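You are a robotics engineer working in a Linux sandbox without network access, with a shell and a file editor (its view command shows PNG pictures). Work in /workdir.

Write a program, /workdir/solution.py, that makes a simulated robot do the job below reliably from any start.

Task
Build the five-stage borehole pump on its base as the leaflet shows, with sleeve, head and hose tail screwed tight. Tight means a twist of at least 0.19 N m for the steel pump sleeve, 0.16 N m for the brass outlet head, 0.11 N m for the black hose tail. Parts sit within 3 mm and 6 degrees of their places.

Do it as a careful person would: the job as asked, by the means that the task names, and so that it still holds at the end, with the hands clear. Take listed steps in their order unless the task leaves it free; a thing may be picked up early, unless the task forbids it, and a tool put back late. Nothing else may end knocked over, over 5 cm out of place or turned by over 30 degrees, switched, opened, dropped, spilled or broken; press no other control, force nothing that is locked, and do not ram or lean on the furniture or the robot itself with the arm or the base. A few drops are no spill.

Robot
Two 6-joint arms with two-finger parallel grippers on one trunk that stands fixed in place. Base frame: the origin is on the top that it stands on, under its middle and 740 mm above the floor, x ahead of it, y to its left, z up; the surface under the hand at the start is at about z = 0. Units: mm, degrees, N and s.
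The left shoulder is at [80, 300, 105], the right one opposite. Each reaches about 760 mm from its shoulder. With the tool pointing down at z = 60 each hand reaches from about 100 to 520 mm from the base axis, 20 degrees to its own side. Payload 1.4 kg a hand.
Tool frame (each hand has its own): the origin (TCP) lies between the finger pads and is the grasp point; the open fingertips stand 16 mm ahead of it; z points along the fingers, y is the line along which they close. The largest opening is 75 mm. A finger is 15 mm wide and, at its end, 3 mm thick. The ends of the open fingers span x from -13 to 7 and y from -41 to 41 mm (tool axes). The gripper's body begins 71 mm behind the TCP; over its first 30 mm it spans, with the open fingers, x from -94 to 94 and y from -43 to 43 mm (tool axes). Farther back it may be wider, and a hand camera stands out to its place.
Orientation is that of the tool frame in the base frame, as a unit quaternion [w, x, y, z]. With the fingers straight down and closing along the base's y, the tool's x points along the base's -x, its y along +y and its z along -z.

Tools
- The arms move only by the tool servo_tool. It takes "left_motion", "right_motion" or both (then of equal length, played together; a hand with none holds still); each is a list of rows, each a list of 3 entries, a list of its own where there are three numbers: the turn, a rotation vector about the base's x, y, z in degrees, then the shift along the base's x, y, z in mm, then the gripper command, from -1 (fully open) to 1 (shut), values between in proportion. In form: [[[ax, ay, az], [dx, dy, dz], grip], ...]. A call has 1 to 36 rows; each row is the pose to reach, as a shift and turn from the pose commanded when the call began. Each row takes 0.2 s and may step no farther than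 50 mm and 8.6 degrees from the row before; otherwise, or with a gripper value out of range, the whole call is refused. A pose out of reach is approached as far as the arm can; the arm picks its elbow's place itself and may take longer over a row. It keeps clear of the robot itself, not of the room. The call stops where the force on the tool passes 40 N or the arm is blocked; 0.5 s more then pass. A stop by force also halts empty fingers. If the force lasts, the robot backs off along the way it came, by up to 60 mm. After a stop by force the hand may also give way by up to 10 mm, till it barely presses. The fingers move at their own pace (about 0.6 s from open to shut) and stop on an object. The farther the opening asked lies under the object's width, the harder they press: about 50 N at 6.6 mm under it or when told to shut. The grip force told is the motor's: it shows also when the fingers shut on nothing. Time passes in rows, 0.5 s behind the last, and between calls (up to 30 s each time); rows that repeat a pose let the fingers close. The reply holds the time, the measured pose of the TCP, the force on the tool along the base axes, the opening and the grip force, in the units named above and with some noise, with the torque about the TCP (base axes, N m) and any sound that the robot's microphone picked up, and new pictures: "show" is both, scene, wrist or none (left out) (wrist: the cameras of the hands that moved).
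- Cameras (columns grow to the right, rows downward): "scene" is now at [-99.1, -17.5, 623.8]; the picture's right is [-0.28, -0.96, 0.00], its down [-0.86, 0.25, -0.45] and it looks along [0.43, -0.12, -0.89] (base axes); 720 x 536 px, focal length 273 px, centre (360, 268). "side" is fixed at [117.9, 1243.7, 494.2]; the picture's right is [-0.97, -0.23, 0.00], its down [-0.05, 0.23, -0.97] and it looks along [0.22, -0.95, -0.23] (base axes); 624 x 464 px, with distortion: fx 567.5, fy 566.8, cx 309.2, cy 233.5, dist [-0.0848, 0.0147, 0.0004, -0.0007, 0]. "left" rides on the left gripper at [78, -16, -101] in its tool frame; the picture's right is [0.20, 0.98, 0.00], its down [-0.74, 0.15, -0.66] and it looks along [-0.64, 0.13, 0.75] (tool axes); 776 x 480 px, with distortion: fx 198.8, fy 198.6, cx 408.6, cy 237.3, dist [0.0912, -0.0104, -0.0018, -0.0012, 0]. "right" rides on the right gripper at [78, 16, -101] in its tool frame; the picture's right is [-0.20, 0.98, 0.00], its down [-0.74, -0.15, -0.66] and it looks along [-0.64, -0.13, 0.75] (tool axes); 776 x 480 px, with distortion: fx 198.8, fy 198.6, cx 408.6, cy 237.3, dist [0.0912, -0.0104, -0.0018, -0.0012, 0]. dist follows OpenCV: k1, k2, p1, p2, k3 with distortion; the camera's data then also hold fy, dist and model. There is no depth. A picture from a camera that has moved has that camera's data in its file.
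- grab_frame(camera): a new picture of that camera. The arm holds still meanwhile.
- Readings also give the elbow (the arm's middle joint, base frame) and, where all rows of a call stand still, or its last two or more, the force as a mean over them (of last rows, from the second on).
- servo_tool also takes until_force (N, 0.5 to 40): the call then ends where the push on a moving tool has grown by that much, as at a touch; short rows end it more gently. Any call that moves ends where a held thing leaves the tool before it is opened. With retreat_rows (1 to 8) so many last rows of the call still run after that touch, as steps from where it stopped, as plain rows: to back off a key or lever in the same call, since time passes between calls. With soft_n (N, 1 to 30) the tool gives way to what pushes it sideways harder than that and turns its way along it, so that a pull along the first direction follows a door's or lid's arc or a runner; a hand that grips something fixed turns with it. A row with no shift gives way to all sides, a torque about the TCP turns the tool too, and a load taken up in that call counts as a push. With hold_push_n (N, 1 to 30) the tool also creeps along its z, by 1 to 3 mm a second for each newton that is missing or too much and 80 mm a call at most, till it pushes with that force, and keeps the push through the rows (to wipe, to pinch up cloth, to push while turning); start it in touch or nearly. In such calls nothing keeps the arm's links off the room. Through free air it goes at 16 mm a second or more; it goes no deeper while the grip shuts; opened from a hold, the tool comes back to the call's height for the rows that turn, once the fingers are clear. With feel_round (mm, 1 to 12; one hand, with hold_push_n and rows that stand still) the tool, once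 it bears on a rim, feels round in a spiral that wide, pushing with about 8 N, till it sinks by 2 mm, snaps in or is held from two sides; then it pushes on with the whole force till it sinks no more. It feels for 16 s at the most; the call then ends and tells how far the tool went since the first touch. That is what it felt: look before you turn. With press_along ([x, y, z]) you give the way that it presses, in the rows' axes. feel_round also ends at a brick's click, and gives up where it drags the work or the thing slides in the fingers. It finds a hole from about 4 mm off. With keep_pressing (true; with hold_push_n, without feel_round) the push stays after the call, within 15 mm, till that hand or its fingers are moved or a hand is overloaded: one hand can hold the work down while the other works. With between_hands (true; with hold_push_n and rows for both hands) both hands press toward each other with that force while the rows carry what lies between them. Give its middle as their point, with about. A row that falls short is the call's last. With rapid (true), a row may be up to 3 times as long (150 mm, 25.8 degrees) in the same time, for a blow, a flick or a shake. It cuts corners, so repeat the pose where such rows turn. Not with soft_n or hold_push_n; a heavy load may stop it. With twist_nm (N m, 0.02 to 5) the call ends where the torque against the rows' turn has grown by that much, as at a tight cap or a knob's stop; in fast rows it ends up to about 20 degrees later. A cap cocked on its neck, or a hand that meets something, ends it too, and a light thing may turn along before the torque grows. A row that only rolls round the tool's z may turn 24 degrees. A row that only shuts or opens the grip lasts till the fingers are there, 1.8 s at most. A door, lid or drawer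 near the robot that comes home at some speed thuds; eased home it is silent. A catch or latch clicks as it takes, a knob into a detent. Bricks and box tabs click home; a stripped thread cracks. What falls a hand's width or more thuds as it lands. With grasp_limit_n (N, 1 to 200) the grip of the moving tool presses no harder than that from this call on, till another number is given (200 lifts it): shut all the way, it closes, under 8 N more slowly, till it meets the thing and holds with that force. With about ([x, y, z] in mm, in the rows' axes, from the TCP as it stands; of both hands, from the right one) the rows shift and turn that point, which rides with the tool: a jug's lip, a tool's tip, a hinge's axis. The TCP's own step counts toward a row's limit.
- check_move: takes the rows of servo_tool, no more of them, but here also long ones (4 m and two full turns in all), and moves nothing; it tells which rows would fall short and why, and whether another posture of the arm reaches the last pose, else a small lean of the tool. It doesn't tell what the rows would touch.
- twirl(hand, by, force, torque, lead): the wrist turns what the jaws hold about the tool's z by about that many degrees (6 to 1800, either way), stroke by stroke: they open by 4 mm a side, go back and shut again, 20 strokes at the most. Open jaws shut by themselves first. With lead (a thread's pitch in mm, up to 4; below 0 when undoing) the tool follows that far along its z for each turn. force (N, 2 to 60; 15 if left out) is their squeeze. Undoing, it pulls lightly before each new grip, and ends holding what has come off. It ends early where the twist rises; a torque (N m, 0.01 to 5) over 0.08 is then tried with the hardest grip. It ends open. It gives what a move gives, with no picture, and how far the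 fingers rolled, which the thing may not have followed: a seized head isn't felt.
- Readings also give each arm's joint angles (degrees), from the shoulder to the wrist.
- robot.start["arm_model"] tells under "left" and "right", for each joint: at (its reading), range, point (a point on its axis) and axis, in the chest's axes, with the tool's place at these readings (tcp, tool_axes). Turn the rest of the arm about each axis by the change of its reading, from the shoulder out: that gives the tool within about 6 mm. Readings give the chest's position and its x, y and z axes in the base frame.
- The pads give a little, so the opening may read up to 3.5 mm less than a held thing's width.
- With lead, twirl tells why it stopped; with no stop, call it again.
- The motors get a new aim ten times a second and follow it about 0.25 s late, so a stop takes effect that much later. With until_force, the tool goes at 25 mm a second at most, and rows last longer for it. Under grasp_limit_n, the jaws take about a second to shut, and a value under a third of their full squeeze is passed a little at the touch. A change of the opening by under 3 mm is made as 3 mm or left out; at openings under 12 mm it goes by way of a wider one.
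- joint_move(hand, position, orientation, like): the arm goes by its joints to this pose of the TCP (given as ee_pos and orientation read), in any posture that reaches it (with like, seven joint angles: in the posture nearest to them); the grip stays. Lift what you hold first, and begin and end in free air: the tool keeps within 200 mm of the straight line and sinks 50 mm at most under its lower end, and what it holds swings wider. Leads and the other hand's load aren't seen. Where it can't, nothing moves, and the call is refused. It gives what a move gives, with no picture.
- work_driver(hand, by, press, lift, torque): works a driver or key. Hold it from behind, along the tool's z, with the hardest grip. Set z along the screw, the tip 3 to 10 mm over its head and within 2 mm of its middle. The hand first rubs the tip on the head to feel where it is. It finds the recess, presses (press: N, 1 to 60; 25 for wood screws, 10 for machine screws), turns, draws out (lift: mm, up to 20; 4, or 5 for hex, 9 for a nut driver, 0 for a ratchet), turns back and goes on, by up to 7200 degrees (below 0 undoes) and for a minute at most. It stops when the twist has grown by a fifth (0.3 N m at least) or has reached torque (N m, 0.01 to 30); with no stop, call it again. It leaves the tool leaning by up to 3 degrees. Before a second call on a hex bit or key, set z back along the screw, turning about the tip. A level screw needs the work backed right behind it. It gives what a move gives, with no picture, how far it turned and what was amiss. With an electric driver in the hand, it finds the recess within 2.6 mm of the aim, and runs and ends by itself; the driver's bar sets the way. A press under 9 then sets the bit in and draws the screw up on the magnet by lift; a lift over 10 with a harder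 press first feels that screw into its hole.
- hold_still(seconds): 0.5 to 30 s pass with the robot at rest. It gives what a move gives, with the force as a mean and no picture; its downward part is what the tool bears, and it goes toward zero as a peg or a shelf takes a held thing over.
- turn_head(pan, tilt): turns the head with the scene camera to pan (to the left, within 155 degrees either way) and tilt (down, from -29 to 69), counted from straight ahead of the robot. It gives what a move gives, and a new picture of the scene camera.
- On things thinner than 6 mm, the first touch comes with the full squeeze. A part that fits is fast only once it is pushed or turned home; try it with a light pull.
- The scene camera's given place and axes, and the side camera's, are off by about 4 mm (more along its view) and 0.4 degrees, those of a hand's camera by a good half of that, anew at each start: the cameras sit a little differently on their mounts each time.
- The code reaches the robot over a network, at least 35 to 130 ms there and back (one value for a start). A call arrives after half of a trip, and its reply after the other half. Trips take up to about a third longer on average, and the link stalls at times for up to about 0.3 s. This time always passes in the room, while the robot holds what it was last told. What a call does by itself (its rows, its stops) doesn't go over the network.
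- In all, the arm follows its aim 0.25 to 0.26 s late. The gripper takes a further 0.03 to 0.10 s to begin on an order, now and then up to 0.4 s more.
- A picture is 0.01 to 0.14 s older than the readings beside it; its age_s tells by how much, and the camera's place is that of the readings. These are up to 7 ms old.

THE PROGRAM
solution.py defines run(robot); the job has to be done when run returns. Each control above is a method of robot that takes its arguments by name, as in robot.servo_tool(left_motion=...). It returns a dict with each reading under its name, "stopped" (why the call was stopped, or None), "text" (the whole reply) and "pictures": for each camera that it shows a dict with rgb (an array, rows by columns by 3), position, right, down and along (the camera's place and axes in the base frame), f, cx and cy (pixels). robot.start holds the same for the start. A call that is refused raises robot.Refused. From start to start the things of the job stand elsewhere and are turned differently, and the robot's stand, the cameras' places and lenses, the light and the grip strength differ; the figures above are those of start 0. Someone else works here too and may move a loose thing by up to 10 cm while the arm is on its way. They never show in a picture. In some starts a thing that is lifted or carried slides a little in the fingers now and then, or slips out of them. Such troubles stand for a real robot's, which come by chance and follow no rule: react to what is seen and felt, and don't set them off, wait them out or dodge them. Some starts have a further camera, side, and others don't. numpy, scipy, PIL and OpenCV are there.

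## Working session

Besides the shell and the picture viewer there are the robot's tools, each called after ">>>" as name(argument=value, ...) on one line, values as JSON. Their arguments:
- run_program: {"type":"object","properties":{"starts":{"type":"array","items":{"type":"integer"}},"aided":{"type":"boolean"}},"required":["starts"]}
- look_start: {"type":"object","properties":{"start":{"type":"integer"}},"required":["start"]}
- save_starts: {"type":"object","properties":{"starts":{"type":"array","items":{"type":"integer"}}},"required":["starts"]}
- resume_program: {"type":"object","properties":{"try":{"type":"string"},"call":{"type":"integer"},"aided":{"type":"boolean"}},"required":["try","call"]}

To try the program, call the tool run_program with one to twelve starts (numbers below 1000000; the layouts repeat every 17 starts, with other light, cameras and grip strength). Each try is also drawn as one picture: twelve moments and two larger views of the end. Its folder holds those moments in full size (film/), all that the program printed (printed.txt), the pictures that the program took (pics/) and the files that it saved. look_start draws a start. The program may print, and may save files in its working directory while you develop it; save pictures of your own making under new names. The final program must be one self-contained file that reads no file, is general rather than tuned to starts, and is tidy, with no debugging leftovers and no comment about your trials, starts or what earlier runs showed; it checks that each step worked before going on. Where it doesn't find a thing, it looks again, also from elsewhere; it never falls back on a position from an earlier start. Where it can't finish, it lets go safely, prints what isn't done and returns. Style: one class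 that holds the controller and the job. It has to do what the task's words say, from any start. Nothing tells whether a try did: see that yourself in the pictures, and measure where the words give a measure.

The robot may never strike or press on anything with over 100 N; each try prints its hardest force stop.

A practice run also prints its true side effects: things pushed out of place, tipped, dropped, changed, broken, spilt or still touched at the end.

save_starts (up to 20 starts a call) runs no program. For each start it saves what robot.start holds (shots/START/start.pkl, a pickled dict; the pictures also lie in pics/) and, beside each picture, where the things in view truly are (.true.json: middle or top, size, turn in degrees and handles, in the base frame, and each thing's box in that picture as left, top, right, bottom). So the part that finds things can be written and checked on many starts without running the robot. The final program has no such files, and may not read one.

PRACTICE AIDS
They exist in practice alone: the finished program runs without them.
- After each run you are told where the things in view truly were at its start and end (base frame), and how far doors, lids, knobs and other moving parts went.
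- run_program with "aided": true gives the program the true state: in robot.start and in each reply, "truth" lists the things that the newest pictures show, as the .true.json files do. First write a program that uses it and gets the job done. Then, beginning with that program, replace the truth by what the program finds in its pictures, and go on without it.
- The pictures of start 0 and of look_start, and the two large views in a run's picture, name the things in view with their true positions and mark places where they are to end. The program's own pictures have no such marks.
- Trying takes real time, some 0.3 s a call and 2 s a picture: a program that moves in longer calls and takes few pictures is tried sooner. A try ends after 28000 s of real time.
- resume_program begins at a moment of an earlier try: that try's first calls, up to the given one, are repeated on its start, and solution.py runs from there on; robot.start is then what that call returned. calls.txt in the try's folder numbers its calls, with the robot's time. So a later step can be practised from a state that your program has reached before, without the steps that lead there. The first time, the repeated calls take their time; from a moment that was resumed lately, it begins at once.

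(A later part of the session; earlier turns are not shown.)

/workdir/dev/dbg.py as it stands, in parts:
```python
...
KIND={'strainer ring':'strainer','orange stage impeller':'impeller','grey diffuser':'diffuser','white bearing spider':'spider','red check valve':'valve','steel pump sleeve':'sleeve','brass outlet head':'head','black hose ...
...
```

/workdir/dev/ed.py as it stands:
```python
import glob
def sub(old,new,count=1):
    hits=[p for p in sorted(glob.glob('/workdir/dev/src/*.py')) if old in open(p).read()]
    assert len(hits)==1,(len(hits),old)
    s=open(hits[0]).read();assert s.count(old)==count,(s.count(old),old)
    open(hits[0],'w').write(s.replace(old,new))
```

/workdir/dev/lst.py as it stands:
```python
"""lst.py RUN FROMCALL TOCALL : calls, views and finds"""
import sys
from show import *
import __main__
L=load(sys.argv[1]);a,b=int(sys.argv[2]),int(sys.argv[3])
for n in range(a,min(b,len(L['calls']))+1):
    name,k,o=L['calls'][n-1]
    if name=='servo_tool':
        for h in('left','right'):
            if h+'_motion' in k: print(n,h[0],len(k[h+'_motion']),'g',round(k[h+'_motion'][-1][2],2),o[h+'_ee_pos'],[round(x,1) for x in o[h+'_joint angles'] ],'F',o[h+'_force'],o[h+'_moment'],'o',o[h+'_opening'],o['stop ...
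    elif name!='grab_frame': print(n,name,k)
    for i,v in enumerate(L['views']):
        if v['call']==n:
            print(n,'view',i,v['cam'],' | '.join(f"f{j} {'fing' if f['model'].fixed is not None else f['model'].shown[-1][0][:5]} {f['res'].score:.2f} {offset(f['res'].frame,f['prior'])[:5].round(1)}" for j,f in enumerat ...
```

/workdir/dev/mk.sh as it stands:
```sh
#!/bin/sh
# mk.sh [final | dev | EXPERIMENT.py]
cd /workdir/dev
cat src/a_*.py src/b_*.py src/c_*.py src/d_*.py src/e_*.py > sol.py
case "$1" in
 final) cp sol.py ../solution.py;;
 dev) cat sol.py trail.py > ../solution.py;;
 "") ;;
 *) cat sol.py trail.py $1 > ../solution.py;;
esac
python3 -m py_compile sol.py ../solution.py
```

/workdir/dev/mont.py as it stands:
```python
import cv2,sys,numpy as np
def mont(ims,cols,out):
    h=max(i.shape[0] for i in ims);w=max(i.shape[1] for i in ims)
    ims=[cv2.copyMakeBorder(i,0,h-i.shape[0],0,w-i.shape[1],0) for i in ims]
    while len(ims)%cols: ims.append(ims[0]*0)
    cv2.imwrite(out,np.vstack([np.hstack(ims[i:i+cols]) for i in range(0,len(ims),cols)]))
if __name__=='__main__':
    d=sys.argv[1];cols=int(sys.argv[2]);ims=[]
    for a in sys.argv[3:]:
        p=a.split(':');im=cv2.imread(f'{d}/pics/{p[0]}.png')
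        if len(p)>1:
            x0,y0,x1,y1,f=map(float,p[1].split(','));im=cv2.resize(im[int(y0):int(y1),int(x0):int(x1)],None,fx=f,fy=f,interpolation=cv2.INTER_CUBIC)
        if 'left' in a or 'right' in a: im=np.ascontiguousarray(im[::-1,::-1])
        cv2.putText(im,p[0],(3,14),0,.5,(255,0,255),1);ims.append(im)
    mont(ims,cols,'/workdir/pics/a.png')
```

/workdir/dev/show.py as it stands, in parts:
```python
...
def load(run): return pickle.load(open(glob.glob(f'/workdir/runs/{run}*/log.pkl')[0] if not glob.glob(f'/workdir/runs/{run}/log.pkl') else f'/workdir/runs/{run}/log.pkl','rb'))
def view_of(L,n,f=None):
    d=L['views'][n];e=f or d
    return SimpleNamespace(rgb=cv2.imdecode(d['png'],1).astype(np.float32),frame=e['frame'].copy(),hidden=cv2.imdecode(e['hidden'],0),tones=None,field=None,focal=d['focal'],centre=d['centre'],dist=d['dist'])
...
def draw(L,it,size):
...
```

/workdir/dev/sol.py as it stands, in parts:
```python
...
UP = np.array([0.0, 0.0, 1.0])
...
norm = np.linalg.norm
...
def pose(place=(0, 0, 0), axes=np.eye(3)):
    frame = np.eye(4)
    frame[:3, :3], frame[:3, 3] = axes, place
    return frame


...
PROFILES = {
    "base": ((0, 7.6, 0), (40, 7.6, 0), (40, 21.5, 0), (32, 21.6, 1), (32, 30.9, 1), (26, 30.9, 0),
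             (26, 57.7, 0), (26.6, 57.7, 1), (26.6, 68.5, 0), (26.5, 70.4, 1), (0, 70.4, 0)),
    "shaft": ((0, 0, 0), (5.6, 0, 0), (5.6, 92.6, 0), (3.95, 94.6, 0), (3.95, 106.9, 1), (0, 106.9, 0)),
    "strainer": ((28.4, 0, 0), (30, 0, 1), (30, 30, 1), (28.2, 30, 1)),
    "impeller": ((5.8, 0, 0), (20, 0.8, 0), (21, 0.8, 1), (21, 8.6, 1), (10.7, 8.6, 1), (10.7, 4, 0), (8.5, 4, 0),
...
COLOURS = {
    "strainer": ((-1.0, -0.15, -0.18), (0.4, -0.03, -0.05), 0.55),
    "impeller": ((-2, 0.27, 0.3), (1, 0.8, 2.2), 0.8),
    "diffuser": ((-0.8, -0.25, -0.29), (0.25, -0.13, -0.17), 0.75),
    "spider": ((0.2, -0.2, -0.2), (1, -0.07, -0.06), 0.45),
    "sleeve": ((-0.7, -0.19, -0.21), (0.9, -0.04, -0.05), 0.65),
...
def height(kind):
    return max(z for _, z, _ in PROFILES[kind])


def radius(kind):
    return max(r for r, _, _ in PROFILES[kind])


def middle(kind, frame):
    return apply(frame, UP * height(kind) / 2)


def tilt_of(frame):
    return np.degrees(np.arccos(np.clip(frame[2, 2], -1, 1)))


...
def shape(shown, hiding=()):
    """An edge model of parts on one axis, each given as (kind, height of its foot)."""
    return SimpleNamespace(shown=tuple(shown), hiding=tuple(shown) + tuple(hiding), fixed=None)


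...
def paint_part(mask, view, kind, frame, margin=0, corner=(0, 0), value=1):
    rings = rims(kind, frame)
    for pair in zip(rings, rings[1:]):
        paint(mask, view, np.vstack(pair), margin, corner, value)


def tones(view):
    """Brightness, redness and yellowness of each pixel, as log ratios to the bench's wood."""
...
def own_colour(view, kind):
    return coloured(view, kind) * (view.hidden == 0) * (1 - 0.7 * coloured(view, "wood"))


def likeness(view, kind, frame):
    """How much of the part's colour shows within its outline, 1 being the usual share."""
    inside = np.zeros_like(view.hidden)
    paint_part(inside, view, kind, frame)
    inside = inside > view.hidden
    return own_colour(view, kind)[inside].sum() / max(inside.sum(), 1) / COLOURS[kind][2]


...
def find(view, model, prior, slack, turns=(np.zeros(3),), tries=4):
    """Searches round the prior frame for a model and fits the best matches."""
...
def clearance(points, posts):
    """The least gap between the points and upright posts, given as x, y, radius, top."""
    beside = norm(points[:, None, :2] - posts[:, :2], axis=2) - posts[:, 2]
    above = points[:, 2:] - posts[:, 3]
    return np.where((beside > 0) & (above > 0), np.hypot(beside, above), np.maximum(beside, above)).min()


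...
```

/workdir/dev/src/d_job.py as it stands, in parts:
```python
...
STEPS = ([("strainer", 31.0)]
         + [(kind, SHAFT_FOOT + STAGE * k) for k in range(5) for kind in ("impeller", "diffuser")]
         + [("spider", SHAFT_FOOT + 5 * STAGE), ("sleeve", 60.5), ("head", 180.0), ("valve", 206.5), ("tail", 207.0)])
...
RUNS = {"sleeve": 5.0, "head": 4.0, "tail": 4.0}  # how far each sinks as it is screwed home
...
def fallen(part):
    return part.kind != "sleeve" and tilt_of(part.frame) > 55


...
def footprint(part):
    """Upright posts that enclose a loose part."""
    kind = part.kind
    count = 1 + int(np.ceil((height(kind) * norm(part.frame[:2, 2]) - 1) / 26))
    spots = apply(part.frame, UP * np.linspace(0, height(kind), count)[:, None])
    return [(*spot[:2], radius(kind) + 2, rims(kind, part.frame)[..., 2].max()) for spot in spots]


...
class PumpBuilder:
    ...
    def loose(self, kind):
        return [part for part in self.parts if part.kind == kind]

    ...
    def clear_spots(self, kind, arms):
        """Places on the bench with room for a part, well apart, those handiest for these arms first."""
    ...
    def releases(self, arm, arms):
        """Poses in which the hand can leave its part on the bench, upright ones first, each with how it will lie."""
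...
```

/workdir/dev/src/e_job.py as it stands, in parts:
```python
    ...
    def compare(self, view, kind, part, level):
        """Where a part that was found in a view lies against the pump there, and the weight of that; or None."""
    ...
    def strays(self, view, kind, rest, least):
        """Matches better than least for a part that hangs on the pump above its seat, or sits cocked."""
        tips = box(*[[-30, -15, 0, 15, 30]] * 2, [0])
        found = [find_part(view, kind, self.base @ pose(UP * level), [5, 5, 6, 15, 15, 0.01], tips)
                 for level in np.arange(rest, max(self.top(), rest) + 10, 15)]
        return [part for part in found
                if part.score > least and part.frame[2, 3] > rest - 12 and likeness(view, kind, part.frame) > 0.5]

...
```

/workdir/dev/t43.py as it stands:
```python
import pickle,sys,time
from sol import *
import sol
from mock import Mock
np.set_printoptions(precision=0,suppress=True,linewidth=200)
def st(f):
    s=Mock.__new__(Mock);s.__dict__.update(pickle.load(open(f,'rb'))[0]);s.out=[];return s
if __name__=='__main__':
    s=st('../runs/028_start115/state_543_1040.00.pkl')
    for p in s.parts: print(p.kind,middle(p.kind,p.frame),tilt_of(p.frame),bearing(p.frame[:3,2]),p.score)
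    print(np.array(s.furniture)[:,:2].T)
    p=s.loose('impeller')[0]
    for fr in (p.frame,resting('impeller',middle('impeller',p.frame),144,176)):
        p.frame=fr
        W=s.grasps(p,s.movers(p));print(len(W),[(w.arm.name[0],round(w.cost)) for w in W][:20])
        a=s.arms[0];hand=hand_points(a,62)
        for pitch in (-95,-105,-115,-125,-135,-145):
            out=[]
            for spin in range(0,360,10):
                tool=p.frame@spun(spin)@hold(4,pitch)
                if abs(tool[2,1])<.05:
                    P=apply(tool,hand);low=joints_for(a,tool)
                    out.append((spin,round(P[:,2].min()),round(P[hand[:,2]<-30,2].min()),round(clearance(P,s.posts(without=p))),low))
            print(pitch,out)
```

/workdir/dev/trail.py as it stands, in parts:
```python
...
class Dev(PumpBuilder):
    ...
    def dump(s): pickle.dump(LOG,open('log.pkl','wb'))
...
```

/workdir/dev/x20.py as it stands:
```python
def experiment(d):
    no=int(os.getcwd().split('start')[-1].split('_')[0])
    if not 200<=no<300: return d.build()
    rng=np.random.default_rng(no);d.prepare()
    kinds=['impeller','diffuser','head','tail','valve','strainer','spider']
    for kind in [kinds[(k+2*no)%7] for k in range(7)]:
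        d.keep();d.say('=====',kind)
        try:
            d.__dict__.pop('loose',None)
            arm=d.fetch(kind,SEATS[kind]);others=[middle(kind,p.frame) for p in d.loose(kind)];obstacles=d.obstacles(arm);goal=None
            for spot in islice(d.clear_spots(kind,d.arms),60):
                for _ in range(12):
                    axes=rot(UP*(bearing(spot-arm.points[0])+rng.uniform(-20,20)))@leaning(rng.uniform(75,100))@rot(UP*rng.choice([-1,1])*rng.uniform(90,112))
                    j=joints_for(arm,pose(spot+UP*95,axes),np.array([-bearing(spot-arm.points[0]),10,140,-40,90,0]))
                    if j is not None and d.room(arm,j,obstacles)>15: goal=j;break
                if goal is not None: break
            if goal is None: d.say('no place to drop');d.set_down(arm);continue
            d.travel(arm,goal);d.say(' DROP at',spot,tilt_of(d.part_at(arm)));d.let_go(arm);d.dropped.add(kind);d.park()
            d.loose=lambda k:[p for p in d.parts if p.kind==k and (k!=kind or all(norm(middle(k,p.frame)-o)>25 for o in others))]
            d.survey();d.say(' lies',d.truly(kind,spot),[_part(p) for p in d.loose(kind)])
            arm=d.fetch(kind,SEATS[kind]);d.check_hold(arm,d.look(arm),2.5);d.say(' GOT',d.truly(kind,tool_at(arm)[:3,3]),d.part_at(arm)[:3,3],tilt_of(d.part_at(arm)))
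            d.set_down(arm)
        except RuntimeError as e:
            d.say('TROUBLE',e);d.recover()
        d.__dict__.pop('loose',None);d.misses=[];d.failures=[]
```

```bash
cd /workdir/dev; export OMP_NUM_THREADS=1; sed -n 2,22p ../runs/029_start202/out.txt | cut -c1-170; python3 lst.py 029_start202 78 92 | cut -c1-200
```

```text
[32 89s v15 f14] ===== strainer
[33 89s v16 f14]  pick r h44 c23 strainer [426. 145.  15.] t0 b0 s1.58
[43 116s v18 f16]  DROP at [520. 240.   0.] 88.25434225701258
[46 124s v19 f16]  lies TRUE [559.0, 276.0, 15.0] y-176.0 t0 ['strainer [559. 274.  15.] t0 b0 s1.62']
[47 124s v20 f16]  pick l h25 c64 strainer [559. 274.  15.] t0 b0 s1.62
[49 147s v21 f20]   LOCATE strainer [553. 280.  15.] t1 b-114 s0.67 TRUE [559.0, 276.0, 15.0] y-176.0 t0
[62 173s v23 f22]  SET DOWN strainer [220. -40.  15.] t0 b0 s2.00
[64 177s v24 f22]  pick r h44 c16 strainer [225. -38.  15.] t0 b0 s1.61
[66 191s v25 f26]   LOCATE strainer [222. -34.  17.] t0 b-42 s0.68 TRUE [223.0, -38.0, 15.0] y110.0 t0
[74 203s v26 f27]  GOT TRUE [222.0, -40.0, 53.0] y110.0 t0 [222.  -37.   42.2] 0.7644901811834786
[80 219s v27 f28]  SET DOWN strainer [230.  90.  15.] t0 b0 s2.00
[80 219s v27 f28] ===== spider
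[82 224s v28 f28]  pick r h40 c19 spider [321.  20.   6.] t0 b0 s1.70
   STOPPED 88 stopped in row 2 (right hand): the force on the tool passed its limit at 40 N (the readings are from after the
[88 244s v29 f29] GLIDE FAILED pick
[90 252s v29 f29]  DROP at [400. 170.   0.] 89.69452617535515
[93 258s v30 f29]  lies TRUE [493.0, 116.0, 6.0] y73.0 t180 ['spider [472. 112.  27.] t90 b-165 s1.68']
[94 258s v31 f29]  pick l h-40 c59 spider [472. 112.  27.] t90 b-165 s1.68
[96 285s v32 f33]   LOCATE spider [489. 121.   5.] t1 b-10 s0.65 TRUE [493.0, 116.0, 6.0] y73.0 t180
[96 285s v32 f33] PICK FAILED 74.5 
[98 293s v33 f33]  pick r h40 c25 spider [489. 121.   6.] t1 b-10 s3.00
78 r 6 g 1.0 [231.1, 98.1, 40.1] [67.0, 11.2, 0.0, 122.8, -0.5, 91.0, 1.4] F [-1.0, -2.9, 4.9] [-0.15, 0.11, 0.07] o 58.8 
79 r 3 g -1.0 [231.2, 96.3, 34.3] [66.9, 11.8, 0.0, 123.1, -0.7, 91.0, 1.4] F [0.7, 0.7, -0.3] [0.03, 0.03, -0.03] o 74.5 
80 r 6 g -1.0 [227.5, 91.2, 82.9] [67.0, 6.7, 0.0, 116.0, 13.0, 90.8, 1.2] F [0.2, -0.6, -0.8] [-0.01, 0.0, -0.02] o 74.5 
81 r 20 g -1.0 [264.4, -351.4, 361.2] [-13.8, -44.7, 0.0, 99.3, 55.1, 90.4, 0.0] F [0.6, 0.6, -0.5] [0.02, -0.04, 0.01] o 74.5 
82 view 28 scene 
83 r 18 g -1.0 [317.5, 17.8, 57.3] [51.5, 7.3, 0.0, 119.6, 12.4, 92.0, 2.3] F [-0.5, -1.0, 1.4] [-0.01, 0.0, 0.0] o 74.5 
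84 view 29 right f29 spide 0.93 [-3.3  2.4  4.2  0.6  0.2]
85 r 5 g -0.97 [313.4, 21.5, 30.2] [52.0, 9.9, 0.0, 123.5, 5.6, 91.4, 2.9] F [0.3, -0.4, 1.6] [-0.01, 0.0, -0.02] o 74.5 
86 r 4 g -0.97 [315.0, 21.0, 22.1] [51.8, 11.0, 0.0, 124.3, 3.7, 91.2, 2.5] F [0.6, 1.2, 2.2] [0.04, 0.02, -0.02] o 74.5 
87 r 3 g 1.0 [315.0, 21.3, 22.4] [51.8, 11.0, 0.0, 124.3, 3.5, 91.2, 2.5] F [0.4, 0.5, 0.0] [0.06, 0.02, -0.01] o 52.5 
88 r 4 g 1.0 [314.6, 20.7, 22.6] [51.8, 10.9, 0.0, 124.3, 3.8, 91.2, 2.5] F [0.2, -0.4, 0.0] [0.02, -0.01, 0.02] o 52.5 stopped in row 2 (right hand): the force on the tool passed its limit at 40 N (t
89 r 6 g 1.0 [314.0, 20.1, 59.0] [51.7, 7.1, 0.0, 119.3, 12.9, 91.1, 2.6] F [-0.1, -0.2, -1.6] [0.0, -0.02, -0.02] o 52.5 
90 r 23 g 1.0 [396.5, 168.7, 88.5] [54.2, 40.1, 0.0, 119.6, -66.5, 104.4, 96.2] F [-0.8, -0.6, 0.8] [-0.03, 0.02, 0.0] o 52.5 
91 r 3 g -1.0 [396.7, 168.8, 89.3] [54.2, 40.1, 0.0, 119.6, -66.5, 104.3, 96.2] F [0.9, -0.5, 0.6] [-0.01, -0.04, -0.01] o 74.9 
92 r 22 g -1.0 [264.0, -352.7, 361.2] [-14.2, -44.4, 0.0, 98.9, 55.5, 90.5, 0.6] F [0.7, 0.3, -1.5] [0.0, -0.03, -0.05] o 74.9 
```

```bash
cd /workdir/runs/029_start202; ls | head -30; python3 - <<'E'
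import sys;sys.path.insert(0,'/workdir/dev')
from show import *
L=load('029_start202');print(L['calls'][87][2]['stopped']);print(L['calls'][87][1])
E
grep -n "^88\b\|^ *88 " calls.txt | cut -c1-300
```

```text
calls.txt
film
film.png
log.pkl
out.txt
pics
printed.txt
solution.py
state_115_335.30.pkl
state_148_469.70.pkl
state_228_809.20.pkl
state_281_1026.40.pkl
state_32_89.10.pkl
state_344_1233.80.pkl
state_80_218.90.pkl
stopped in row 2 (right hand): the force on the tool passed its limit at 40 N (the readings are from after the stop); the commanded pose is now the measured one
{'right_motion': [[[1.223549757191692, -0.41029359689846556, -0.5053361526172552], [1.5029102725388839, 3.2608335473051397, 16.298576539828048], 1.0], [[1.2181253371836338, -0.38885104035309664, -0.5337654599469732], [1.3039302544741531, 3.267541800475925, 21.438834069024438], 1.0], [[1.2124491186179858, -0.3672471986901746, -0.5621997647104698], [1.0389579566009957, 3.190053705466667, 26.604387307210743], 1.0], [[1.2124491186179858, -0.3672471986901746, -0.5621997647104698], [1.0389579566009957, 3.190053705466667, 26.604387307210743], 1.0]]}
88:88 244.3 s servo_tool
```

```bash
cd /workdir/dev; export OMP_NUM_THREADS=1; cat t44.py; cat > t56.py <<'E'
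from show import *
from dbg import KIND
import glob,collections
R=[]
for d in sorted(glob.glob('../runs/029_start*')):
    L=load(d.split('/')[-1]);best={}
    for j,f in enumerate(L['finds']):
        m=f['model']
        if m.fixed is None and len(m.shown)==1 and f['slack'][2]==2 and f['slack'][0]>=4:
            if f['view'] not in best or f['res'].score>best[f['view']]['res'].score: best[f['view']]=f
    for n,f in best.items():
        k,z=f['model'].shown[0];v=view_of(L,n,f);F=f['res'].frame@pose(UP*z)
        T=[t for t in L['views'][n]['truth'] or [] if KIND.get(t['name'])==k]
        e=min([norm(np.array(t['centre'][:2])-middle(k,F)[:2]) for t in T],default=-1)
        lk=likeness(v,k,F);wood=np.median((np.log(v.rgb+8).mean(2)-tones(v)[...,0]))
        R.append((d.split('start')[-1],n,k,f['res'].score,lk,e,tilt_of(F),wood))
pickle.dump(R,open('/tmp/R.pkl','wb'))
for r in sorted(R,key=lambda r:r[3])[:45]: print(r[0],r[1],r[2],*np.round(r[3:],2))
for k in PROFILES:
    v=np.array([r[3:5] for r in R if r[2]==k and 0<=r[5]<18])
    if len(v): print(k,len(v),np.percentile(v[:,0],[0,10,50]),np.percentile(v[:,1],[0,10,50]))
E
python3 t56.py
```

```text
from show import *
for run in ('028_start103','028_start112','028_start117','028_start118'):
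    L=load(run);out=[]
    for i,f in enumerate(L['finds']):
        m=f['model']
        if m.fixed is None and len(m.shown)==1 and f['slack'][2]==2:
            k=m.shown[0][0];v=view_of(L,f['view'],f);F=f['res'].frame@pose(UP*m.shown[0][1])
            out.append(f"{k[:3]}{f['res'].score:.2f}/{likeness(v,k,F):.1f}/{offset(f['res'].frame,f['prior'])[2]:.0f}")
    print(run,*out)
117 118 impeller 0.12 0.0 81.05 143.85 4.75
203 31 impeller 0.15 0.0 98.53 143.4 4.84
203 150 strainer 0.24 0.57 446.69 5.49 4.74
112 40 diffuser 0.24 0.0 70.33 89.64 4.7
203 158 strainer 0.29 0.01 465.64 87.31 4.75
8 164 sleeve 0.3 1.38 1.57 89.99 4.69
203 98 tail 0.32 0.24 314.52 176.39 5.12
203 104 tail 0.34 0.43 298.9 0.98 5.03
203 144 strainer 0.36 0.1 466.57 90.32 5.14
203 88 tail 0.36 0.28 296.08 13.05 5.08
203 113 tail 0.38 0.18 286.4 5.08 5.23
118 48 impeller 0.38 0.0 93.16 143.75 4.71
203 92 tail 0.38 0.07 312.8 94.45 5.15
200 58 head 0.42 0.59 4.65 90.09 4.89
203 24 impeller 0.42 1.14 12.12 142.29 4.86
202 84 tail 0.43 1.08 12.06 107.87 4.87
203 62 diffuser 0.44 0.34 7.1 178.26 4.85
203 102 tail 0.45 0.56 327.28 178.29 4.84
201 20 tail 0.45 0.87 7.83 7.35 4.71
203 61 diffuser 0.45 0.34 7.37 178.58 4.73
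203 86 tail 0.46 0.17 308.85 5.96 5.08
8 113 diffuser 0.47 0.28 6.61 0.3 4.83
203 27 impeller 0.48 0.2 36.54 178.32 4.8
201 23 tail 0.48 1.01 5.58 104.25 4.72
201 80 diffuser 0.49 0.31 -1.0 0.74 4.85
8 112 diffuser 0.49 0.18 5.02 0.31 4.94
8 134 diffuser 0.49 1.19 4.58 1.23 4.71
8 167 sleeve 0.52 1.49 2.37 91.37 4.81
8 91 diffuser 0.52 1.11 5.3 1.05 4.66
8 190 head 0.52 1.17 2.9 0.59 4.73
202 74 head 0.52 1.29 3.12 1.77 4.99
115 180 sleeve 0.52 1.09 12.04 90.25 4.75
203 65 diffuser 0.52 1.2 -1.0 179.02 4.77
203 96 tail 0.53 0.37 338.3 178.63 5.11
201 17 tail 0.53 0.97 8.18 0.41 4.95
115 181 sleeve 0.53 1.13 11.21 90.24 4.78
200 65 head 0.53 1.28 7.08 0.92 4.73
201 25 tail 0.54 0.82 5.33 105.82 4.74
118 179 head 0.54 1.07 7.42 0.37 4.79
203 76 head 0.54 1.19 8.35 0.56 4.8
201 87 head 0.54 1.26 13.32 125.71 4.93
115 194 head 0.54 1.27 8.44 0.58 4.78
201 84 head 0.54 1.26 -1.0 1.0 4.73
115 17 strainer 0.54 1.67 7.01 1.3 4.86
112 208 head 0.54 1.06 2.12 0.64 4.8
strainer 17 [0.54 0.58 0.64] [1.14 1.27 1.52]
impeller 54 [0.42 0.74 0.78] [0.63 0.93 1.15]
diffuser 63 [0.44 0.55 0.69] [0.   0.32 0.98]
spider 15 [0.65 0.7  0.9 ] [0.63 0.81 1.31]
sleeve 19 [0.3  0.52 0.61] [0.8  1.04 1.44]
head 34 [0.42 0.53 0.58] [0.56 1.05 1.19]
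valve 26 [0.65 0.68 0.77] [0.78 1.02 1.24]
tail 29 [0.43 0.52 0.66] [0.42 0.75 1.05]
```

```bash
cd /workdir/dev; export OMP_NUM_THREADS=1; cat > t57.py <<'E'
from show import *
R=pickle.load(open('/tmp/R.pkl','rb'))
sel=[r for r in R if r[2]=='diffuser' and r[4]<.25 and r[5]<18][:5]+[r for r in R if r[0]=='8' and r[2] in('sleeve',)][:3]
ims=[];Ls={}
for r in sel:
    L=Ls[r[0]]=Ls.get(r[0]) or load('029_start'+r[0])
    j=max((j for j,f in enumerate(L['finds']) if f['view']==r[1]),key=lambda j:L['finds'][j]['res'].score)
    f=L['finds'][j];v=view_of(L,r[1],f);F=f['res'].frame@pose(UP*f['model'].shown[0][1]);m=np.zeros_like(v.hidden);paint_part(m,v,r[2],F)
    print(r[:3],np.round(r[3:],2),np.percentile(tones(v)[m>v.hidden],[20,50,80],axis=0).T.round(2).tolist())
    ims.append(draw(L,f'f{j}',330))
mont(ims,4,'/workdir/pics/a.png')
E
python3 t57.py
```

```text
('117', 59, 'diffuser') [0.67 0.22 5.99 0.1  4.98] [[-1.08, -0.87, -0.43], [-0.14, -0.09, -0.06], [-0.16, -0.12, -0.1]]
('200', 28, 'diffuser') [ 0.85  0.   11.   90.8   5.09] [[-1.16, -0.87, -0.26], [-0.09, -0.05, -0.03], [-0.11, -0.08, -0.05]]
('200', 38, 'diffuser') [ 0.85  0.   11.12 90.64  5.17] [[-1.2, -0.88, -0.32], [-0.08, -0.05, -0.03], [-0.11, -0.08, -0.05]]
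('201', 81, 'diffuser') [ 0.58  0.23 -1.    1.04  4.95] [[-0.9, -0.7, -0.15], [-0.14, -0.11, -0.06], [-0.15, -0.12, -0.09]]
('8', 112, 'diffuser') [0.49 0.18 5.02 0.31 4.94] [[-1.01, -0.82, -0.49], [-0.12, -0.07, -0.05], [-0.16, -0.13, -0.1]]
('8', 164, 'sleeve') [ 0.3   1.38  1.57 89.99  4.69] [[-0.21, 0.12, 0.33], [-0.13, -0.1, -0.06], [-0.16, -0.13, -0.09]]
('8', 166, 'sleeve') [ 0.55  1.47  2.44 91.2   4.95] [[-0.13, -0.01, 0.08], [-0.11, -0.09, -0.07], [-0.15, -0.13, -0.1]]
('8', 167, 'sleeve') [ 0.52  1.49  2.37 91.37  4.81] [[-0.11, 0.01, 0.13], [-0.12, -0.1, -0.08], [-0.16, -0.14, -0.11]]
```

View /workdir/pics/a.png

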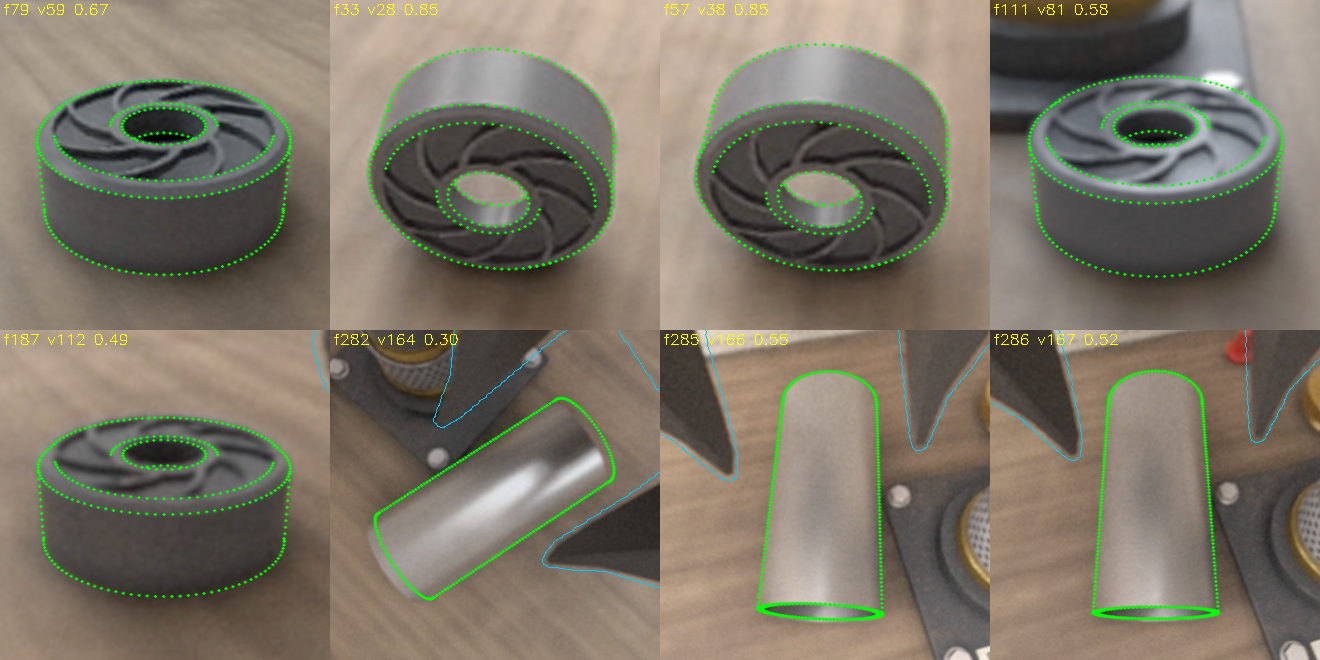

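```bash
cd /workdir/dev; export OMP_NUM_THREADS=1; cat > t58.py <<'E'
from show import *
import glob,collections,sol
R=collections.defaultdict(list)
COLOURS['near']=((-1.3,-0.25,-0.29),(0.25,-0.06,-0.09),0.75)
for d in sorted(glob.glob('../runs/029_start*')):
    L=load(d.split('/')[-1])
    for j,f in enumerate(L['finds']):
        m=f['model']
        if m.fixed is None and len(m.shown)==1 and f['slack'][2]==4:
            k=m.shown[0][0];v=view_of(L,f['view'],f);F=f['res'].frame
            ins=np.zeros_like(v.hidden);paint_part(ins,v,k,F);ins=ins>v.hidden
            R[k].append((f['res'].score,likeness(v,k,F),own_colour(v,'near')[ins].mean()/.75))
for k,v in R.items(): print(k,len(v),*np.percentile(v,[0,10,50],axis=0).T)
E
python3 t58.py
```

```text
strainer 12 [0.58 0.61 0.71] [1.01 1.02 1.14] [0.58 0.58 0.68]
impeller 60 [0.6  0.68 0.77] [0.82 0.94 1.  ] [0.   0.   0.01]
diffuser 60 [0.52 0.61 0.68] [0.14 0.22 0.69] [1.07 1.19 1.26]
spider 17 [0.71 0.73 0.82] [1.49 1.57 1.91] [0.23 0.32 0.6 ]
sleeve 18 [0.65 0.69 0.76] [0.   0.   0.86] [0.   0.   0.42]
head 23 [0.58 0.6  0.67] [0.9  0.93 1.02] [0.02 0.03 0.1 ]
valve 12 [0.79 0.79 0.88] [0.31 0.35 0.4 ] [0. 0. 0.]
tail 12 [0.59 0.6  0.67] [0.73 0.77 1.09] [0.66 0.7  1.13]
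```

```bash
cd /workdir/dev; export OMP_NUM_THREADS=1; cat > t59.py <<'E'
from show import *
import glob,collections,sol
R=collections.defaultdict(list)
for no in sys.argv[1:]:
    L=load('029_start'+no)
    for j,f in enumerate(L['finds']):
        m=f['model']
        if m.fixed is None and len(m.shown)==1 and f['slack'][2]==4:
            d=L['views'][f['view']];i=len(d['built'])-2
            if i+1>=len(STEPS) or STEPS[i][0]!=m.shown[0][0]: continue
            built=d['built']+[STEPS[i]];k,seat=STEPS[i+1];rest=seat+RUNS.get(k,0)
            v=view_of(L,f['view']);model=shape([(k,0)],[(n,z-rest) for n,z in built[-2:]])
            p=find(v,model,d['base']@pose(UP*rest),[3,3,4,2,2,.01],tries=8)
            R[k].append((p.score,likeness(v,k,p.frame),p.frame[2,3]-rest))
for k,v in R.items(): print(k,len(v),np.array(sorted(v)[-4:]).round(2).tolist())
E
python3 t59.py 8 112 117 > /tmp/o1 & python3 t59.py 118 107 115 > /tmp/o2; wait; cat /tmp/o1 /tmp/o2
```

```text
impeller 30 [[0.51, 0.0, -4.62], [0.54, 0.0, -7.06], [0.58, 0.01, -13.63], [0.59, 0.0, -14.68]]
diffuser 30 [[0.49, 0.46, -9.7], [0.5, 0.28, -10.09], [0.53, 0.0, -9.95], [0.58, 0.0, -10.04]]
spider 6 [[0.58, 0.06, -10.76], [0.59, 0.19, -9.7], [0.59, 0.13, -10.91], [0.61, 0.18, -15.24]]
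sleeve 9 [[0.57, 1.29, -15.78], [0.6, 1.33, -16.62], [0.6, 1.27, -14.15], [0.61, 1.24, -15.75]]
head 10 [[0.52, 0.0, -12.64], [0.55, 0.0, -8.75], [0.56, 0.0, -7.86], [0.57, 0.0, -6.96]]
valve 13 [[0.61, 0.0, -7.57], [0.62, 0.0, -11.72], [0.69, 0.0, -9.33], [0.72, 0.0, -17.0]]
tail 6 [[0.31, 0.0, -7.43], [0.37, 0.0, -12.67], [0.43, 0.0, -13.39], [0.52, 0.01, -12.78]]
impeller 30 [[0.54, 0.0, -1.54], [0.56, 0.0, -7.03], [0.57, 0.0, -7.07], [0.62, 0.0, -6.29]]
diffuser 30 [[0.51, 0.08, -9.43], [0.54, 0.0, -7.98], [0.54, 0.0, -8.06], [0.58, 0.0, -8.24]]
spider 6 [[0.56, 0.13, -12.63], [0.57, 0.04, -12.8], [0.58, 0.15, -8.74], [0.61, 0.17, -11.0]]
sleeve 8 [[0.54, 1.3, -14.4], [0.55, 1.26, -13.61], [0.56, 1.27, -15.69], [0.64, 1.32, -16.52]]
head 8 [[0.35, 0.0, 0.5], [0.38, 0.0, -10.41], [0.53, 0.0, -6.75], [0.58, 0.0, -7.2]]
valve 10 [[0.59, 0.0, -12.24], [0.62, 0.0, -12.66], [0.64, 0.0, -10.26], [0.69, 0.0, -8.22]]
tail 6 [[0.31, 0.0, -5.13], [0.35, 0.0, -13.97], [0.56, 0.01, -13.76], [0.63, 0.04, 7.83]]
```

```bash
cd /workdir/dev; export OMP_NUM_THREADS=1; cat > t58.py <<'E'
from show import *
import glob,collections,sol
ims=[]
for d in sorted(glob.glob('../runs/029_start1*')):
    L=load(d.split('/')[-1])
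    for j,f in enumerate(L['finds']):
        m=f['model']
        if m.fixed is None and len(m.shown)==1 and f['slack'][2]==4 and m.shown[0][0]=='sleeve':
            k=m.shown[0][0];v=view_of(L,f['view'],f);F=f['res'].frame
            ins=np.zeros_like(v.hidden);paint_part(ins,v,k,F);ins=ins>v.hidden
            lk=likeness(v,k,F)
            if lk<.5: print(d[-3:],j,round(lk,2),np.percentile(tones(v)[ins],[20,50,80],axis=0).T.round(2).tolist());ims.append(draw(L,f"w{f['view']}",260))
mont(ims,3,'/workdir/pics/a.png')
E
python3 t58.py
```

```text
112 302 0.0 [[1.23, 1.31, 1.42], [-0.08, -0.05, -0.03], [-0.08, -0.06, -0.04]]
112 357 0.01 [[1.26, 1.33, 1.51], [-0.08, -0.05, -0.04], [-0.13, -0.1, -0.09]]
117 252 0.0 [[1.33, 1.4, 1.58], [-0.1, -0.08, -0.07], [-0.16, -0.14, -0.12]]
117 296 0.36 [[-0.31, -0.26, -0.13], [-0.05, -0.03, -0.02], [-0.05, -0.03, -0.01]]
118 284 0.0 [[1.32, 1.37, 1.46], [-0.08, -0.06, -0.05], [-0.1, -0.09, -0.07]]
```

View /workdir/pics/a.png

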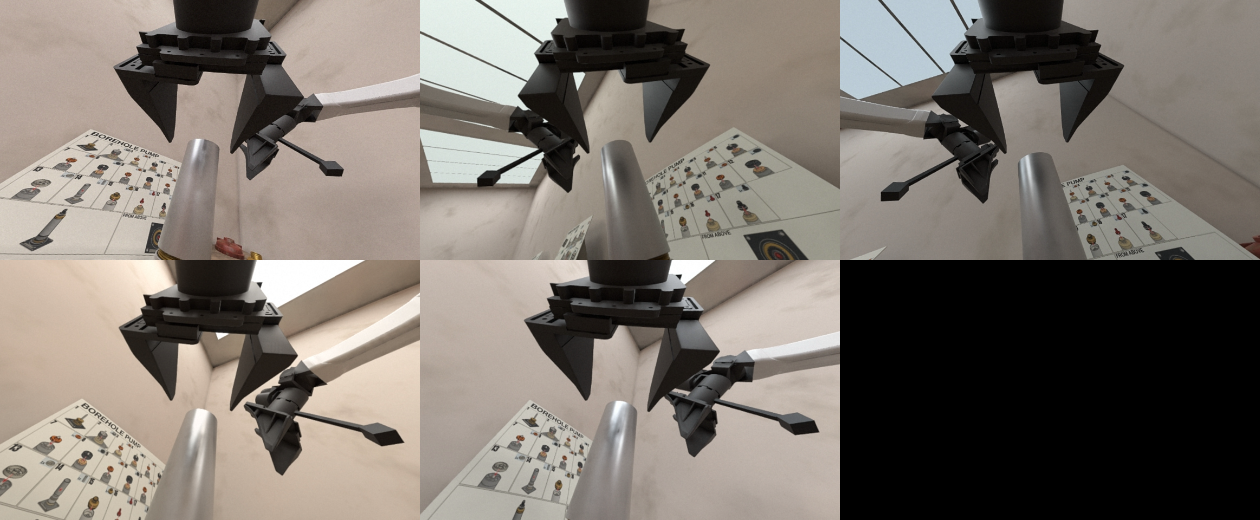

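```bash
cd /workdir/dev; export OMP_NUM_THREADS=1; python3 - <<'E'
from ed import sub
sub('''raw[::9, ::9].reshape(-1, 3)''','''raw[view.hidden == 0][::80]''')
sub('''    "spider": ((0.2, -0.2, -0.2)''','''    "diffuser, close up": ((-1.3, -0.25, -0.29), (0.25, -0.06, -0.09), 0.75),
    "spider": ((0.2, -0.2, -0.2)''')
sub('''    return own_colour(view, kind)[inside].sum() / max(inside.sum(), 1) / COLOURS[kind][2]
''','''    colour = "diffuser, close up" if kind == "diffuser" else kind
    return own_colour(view, colour)[inside].sum() / max(inside.sum(), 1) / COLOURS[colour][2]
''')
sub('''"impeller": (144, 180)''','''"impeller": (90, 144, 180)''')
sub('''        return best if best.score > 0.42 and likeness(view, kind, best.frame) > 0.1 else None
''','''        return best if best.score + 0.3 * min(likeness(view, kind, best.frame), 0.8) > 0.6 else None
''')
sub('''            plain = part.score > 0.55 and likeness(view, kind, part.frame) > 0.25
            if not plain:
                strays += self.strays(view, kind, rest, max(part.score + 0.05, 0.48))
            (clear if plain else faint).append(self.compare(view, kind, part, rest + min(height(kind), 30)))
''','''            plain = part.score > 0.5 and likeness(view, kind, part.frame) > 0.25
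            if not plain:
                strays += self.strays(view, kind, rest, max(part.score + 0.05, 0.48))
            measure = self.compare(view, kind, part, rest + min(height(kind), 30))
            if measure and measure[0][2, 3] > SEATS_BELOW(kind, rest):
                (clear if plain else faint).append(measure)
''')
E
grep -n "strays\|def inspect" -A0 src/e_job.py
```

```text
220:    def strays(self, view, kind, rest, least):
--
228:    def inspect(self, kind, rest, eyes=()):
--
233:        place, clear, faint, strays = self.base @ pose(UP * rest), [], [], []
--
241:                strays += self.strays(view, kind, rest, max(part.score + 0.05, 0.48))
--
245:        if not any(clear) and (strays or not eyes or not any(faint)):
246:            return max(strays, key=lambda stray: stray.score, default=None)
```

```bash
cd /workdir/dev; export OMP_NUM_THREADS=1; python3 - <<'E'
from ed import sub
sub('''            plain = part.score > 0.5 and likeness(view, kind, part.frame) > 0.25
            if not plain:
                strays += self.strays(view, kind, rest, max(part.score + 0.05, 0.48))
            measure = self.compare(view, kind, part, rest + min(height(kind), 30))
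            if measure and measure[0][2, 3] > SEATS_BELOW(kind, rest):
                (clear if plain else faint).append(measure)
''','''            if part.score > 0.52 and likeness(view, kind, part.frame) > 0.25:
                clear.append(self.measure(view, kind, part, rest))
            else:
                strays += self.strays(view, kind, rest, max(part.score + 0.05, 0.48))
                faint.append(self.measure(view, kind, part, rest))
''')
sub('''    def inspect(self, kind, rest, eyes=()):''','''    def measure(self, view, kind, part, rest):
        """Like compare, for a part that was let go. A match that is too low has slid onto the part below."""
        seen = self.compare(view, kind, part, rest + min(height(kind), 30))
        return seen if seen and seen[0][2, 3] > rest - RUNS.get(kind, 0) - 4.5 else None

    def inspect(self, kind, rest, eyes=()):''')
sub('''part.frame[2, 3] > rest - 12 and likeness''','''part.frame[2, 3] > rest - 3 and likeness''')
sub('''        view.hidden |= 1 - region
''','''        for part, known in product(found, self.parts):  # from afar, the lies of a small part look much alike
            if part.kind == known.kind != "sleeve" and norm(spot_of(part) - spot_of(known)) < 14 and fallen(known):
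                part.frame = pose(spot_of(part) - spot_of(known)) @ known.frame
        view.hidden |= 1 - region
''')
sub('''        self.parts = []
        for part in sorted(found, key=lambda part: -part.score - (part.kind == "sleeve")):
            spot = middle(part.kind, part.frame) * [1, 1, 0]
            gap = clearance(spot[None], self.posts())
            mistaken = sum(kind == part.kind and norm(place - spot) < 20 for kind, place in self.misses) > 1
            likely = part.score > 0.9 + max(abs(spot[1] - self.base[1, 3]) - 460, 0) / 200 and not mistaken
            if likely and gap > 0.5 * radius(part.kind) and len(self.loose(part.kind)) < needed.count(part.kind):
                self.parts.append(part)
''','''        self.parts, taken = [], [TRUNK] + self.furniture
        for part in sorted(found, key=lambda part: -self.belief(part) - (part.kind == "sleeve")):
            free = clearance(spot_of(part)[None], np.array(taken)) > 0.5 * radius(part.kind)
            likely = self.belief(part) > (0.7 if part.kind in self.dropped else 0.9)
            if free and likely and len(self.loose(part.kind)) < needed.count(part.kind):
                self.parts.append(part)
                taken += footprint(part)
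''')
sub('''    def survey(self, arm=None):''','''    def belief(self, part):
        """A find's score, lessened far from the pump and where such a part was looked for in vain."""
        spot = spot_of(part)
        misses = sum(kind == part.kind and norm(place - spot) < 20 for kind, place in self.misses)
        return part.score - 0.36 * misses - max(abs(spot[1] - self.base[1, 3]) - 460, 0) / 200

    def survey(self, arm=None):''')
sub('''def grounded(part):''','''def spot_of(part):
    """The place on the bench under the part's middle."""
    return middle(part.kind, part.frame) * [1, 1, 0]


def grounded(part):''')
sub('''posts = [(0, 0, 55, 700)] + self.furniture''','''posts = [TRUNK] + self.furniture''')
sub('''BENCH = np.mgrid''','''TRUNK = (0, 0, 55, 700)  # the robot's own, as a post: x, y, radius, top
BENCH = np.mgrid''')
sub('''                self.misses.append((part.kind, middle(part.kind, part.frame) * [1, 1, 0]))
''','''                self.misses.append((part.kind, spot_of(part)))
''')
sub('''self.misses.append((kind, middle(kind, wanted[0].frame) * [1, 1, 0]))''','''self.misses.append((kind, spot_of(wanted[0])))''')
sub('''            way.stuck = True
        arm.held = None
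''','''            way.stuck = True
        self.misses.append((part.kind, spot_of(part)))
        arm.held = None
''')
sub('''            trials.append(SimpleNamespace(kind=kind, frame=frame, score=score))
        found.append(max(trials, key=lambda trial: trial.score))
''','''            trials.append(SimpleNamespace(kind=kind, frame=frame, score=score))
        found.append(max(trials, key=lambda trial: trial.score + 0.15 * (trial is trials[0] and kind != "sleeve")))
''')
sub('''    def clear_spots(self, kind, arms):
        """Places on the bench with room for a part, well apart, those handiest for these arms first."""
        spots, posts = BENCH.reshape(-1, 3), self.posts()
''','''    def clear_spots(self, holder, takers):
        """Places on the bench with room for the held part, well apart, those handiest for the arms first."""
        kind, spots, posts = holder.held.kind, BENCH.reshape(-1, 3), self.posts()
''')
sub('''        reach = np.min([norm(spots - arm.points[0], axis=1) for arm in arms], 0)
        order, chosen = np.argsort(abs(reach - 370) / 6 - np.minimum(gaps, 60)), []
''','''        reach = np.min([norm(spots - arm.points[0], axis=1) for arm in takers], 0)
        stretch = np.maximum(norm(spots - holder.points[0], axis=1) - 480, 0)
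        order, chosen = np.argsort(abs(reach - 370) / 6 + stretch / 3 - np.minimum(gaps, 60)), []
''')
sub('''    def releases(self, arm, arms):''','''    def releases(self, arm, takers):''')
sub('''self.clear_spots(kind, arms)''','''self.clear_spots(arm, takers)''')
E
sed -i 's/d.clear_spots(kind,d.arms)/d.clear_spots(arm,d.arms)/' x20.py; ./mk.sh; grep -n "clear_spots" *.py | grep -v "^sol"; python3 t55.py 029_start200 029_start201 029_start115 > /tmp/o1 2>&1 & python3 t55.py 029_start202 029_start203 > /tmp/o2 2>&1; wait; cat /tmp/o1 /tmp/o2 | cut -c1-130
```

```text
x20.py:12:            for spot in islice(d.clear_spots(arm,d.arms),60):
200 18 diffuser [475.0, 296.0, 10.0] 180 =1.67t180 =1.65t0 =1.58t0 =1.50t0 =1.48t0 **1.29t0 x0.54t90 x0.07t0
200 25 diffuser [416.0, 265.0, 27.0] 90 =1.69t180 =1.65t0 =1.63t0 =1.55t0 =1.47t0 =1.45t0 **1.23t90 x0.54t90
200 32 diffuser [440.0, 374.0, 10.0] 180 =1.67t180 =1.66t0 =1.59t0 =1.49t0 =1.48t0 **1.24t0 x0.53t90 x0.33t90
200 35 diffuser [429.0, 274.0, 27.0] 90 =1.67t180 =1.64t0 =1.57t0 =1.50t0 =1.46t0 **1.23t90 x0.58t90 x0.33t90
200 53 head [451.0, -248.0, 24.0] 126 **1.95t126 **1.89t126
200 57 head [183.0, -44.0, 30.0] 90 **1.48t126 **1.37t0
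200 73 tail [296.0, 423.0, 18.0] 105 **0.75t108 dif0.57t0 x0.51t108 dif0.46t0 x0.06t90
201 18 tail [534.0, -133.0, 18.0] 105 **1.14t108 dif0.69t0 x0.56t108 x0.56t108 dif0.48t0 dif0.47t0 str0.46t0 x0.45t90
201 22 tail [449.0, -244.0, 18.0] 105 **0.90t90 dif0.69t0 dif0.62t180 x0.59t90 x0.58t108 x0.56t90 dif0.49t0 dif0.45t0
201 43 strainer [521.0, 115.0, 30.0] 90 x1.52t90 x1.38t90 **1.37t0 x1.17t90 x1.13t90 sle1.13t0 spi1.01t0 x0.95t90
201 85 strainer [432.0, 216.0, 15.0] 180 **1.55t0 x1.50t90 x1.38t90 x1.14t0 x1.08t0 spi1.03t0 x1.01t90 x0.99t0
201 85 diffuser [474.0, -234.0, 10.0] 180 =1.66t0 =1.64t0 =1.63t0 =1.62t0 =1.53t0 =1.52t0 **1.36t0 x0.86t90
201 85 head [551.0, 183.0, 24.0] 126 **1.22t126
202 30 spider [493.0, 116.0, 6.0] 180 **1.64t0 x1.18t0 x1.13t0 x1.13t0 x1.13t0 x1.12t0 x1.09t90 x1.07t90
202 38 spider [293.0, -20.0, 6.0] 180 **1.71t0 **1.67t0 x1.18t0 x1.14t0 x1.13t0 x1.13t0 x1.12t0 x1.10t0
202 49 diffuser [448.0, 126.0, 10.0] 180 =1.69t0 =1.66t180 =1.44t0 **1.35t0 =1.08t0 =1.04t0 x0.63t90 tai0.44t0
202 57 diffuser [391.0, 124.0, 27.0] 90 =1.68t0 =1.64t180 =1.50t0 **1.36t90 =1.08t0 =1.04t0 x0.62t90 tai0.43t0
202 69 head [271.0, 97.0, 24.0] 126 **1.55t126
202 82 tail [323.0, 303.0, 18.0] 105 **1.26t108 **1.19t108 x0.90t108 x0.85t108 x0.82t108 x0.66t108 dif0.62t90 str0.56t0
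202 87 tail [390.0, 3.0, 18.0] 105 **1.29t90 x0.90t108 x0.86t108 x0.82t108 x0.68t108 dif0.67t90 x0.54t0 str0.50t0
203 18 impeller [358.0, -553.0, 21.0] 90 =1.83t180 =1.78t144 =1.74t180 =1.62t180 **0.57t180
203 32 impeller [428.0, -620.0, 9.0] 180 =1.83t180 =1.81t144 =1.74t180 =1.65t180 **1.52t90
203 36 impeller [390.0, -455.0, 9.0] 180 **1.82t180 =1.82t180 =1.81t144 =1.70t180 =1.58t180
203 39 impeller [470.0, -395.0, 9.0] 180 =1.84t180 =1.80t144 =1.75t180 =1.62t180 **1.58t90
203 43 impeller [391.0, -451.0, 9.0] 180 =1.81t180 =1.77t144 **1.71t180 =1.70t180 =1.62t180
203 47 impeller [224.0, 83.0, 9.0] 180 =1.82t180 =1.81t144 **1.79t144 =1.70t180 =1.60t180
203 59 diffuser [372.0, 137.0, 10.0] 180 =1.65t0 =1.61t0 =1.53t0 =1.47t0 =1.45t0 **1.11t0 x-0.07t0
203 68 diffuser [364.0, 217.0, 10.0] 180 =1.63t0 =1.61t0 =1.57t0 =1.52t0 =1.46t0 **1.20t0 x-0.06t0
203 70 head [320.0, 388.0, 24.0] 126 **1.17t126
203 83 tail [315.0, 521.0, 18.0] 105 dif0.78t180 dif0.55t0 dif0.50t0 dif0.50t0 dif0.47t0
203 127 valve [423.0, -274.0, 10.0] 110 **1.19t108
203 139 strainer [773.0, 366.0, 30.0] 90 sle1.23t0 sle1.21t0 sle1.20t0 x1.06t90 x1.00t90 x0.99t0 spi0.97t0 dif0.96t0
203 171 spider [601.0, 163.0, 6.0] 180 **1.54t0 **1.39t0 x1.37t90 x1.35t90 x1.28t90 x1.28t90 x1.20t0 x0.89t0
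```

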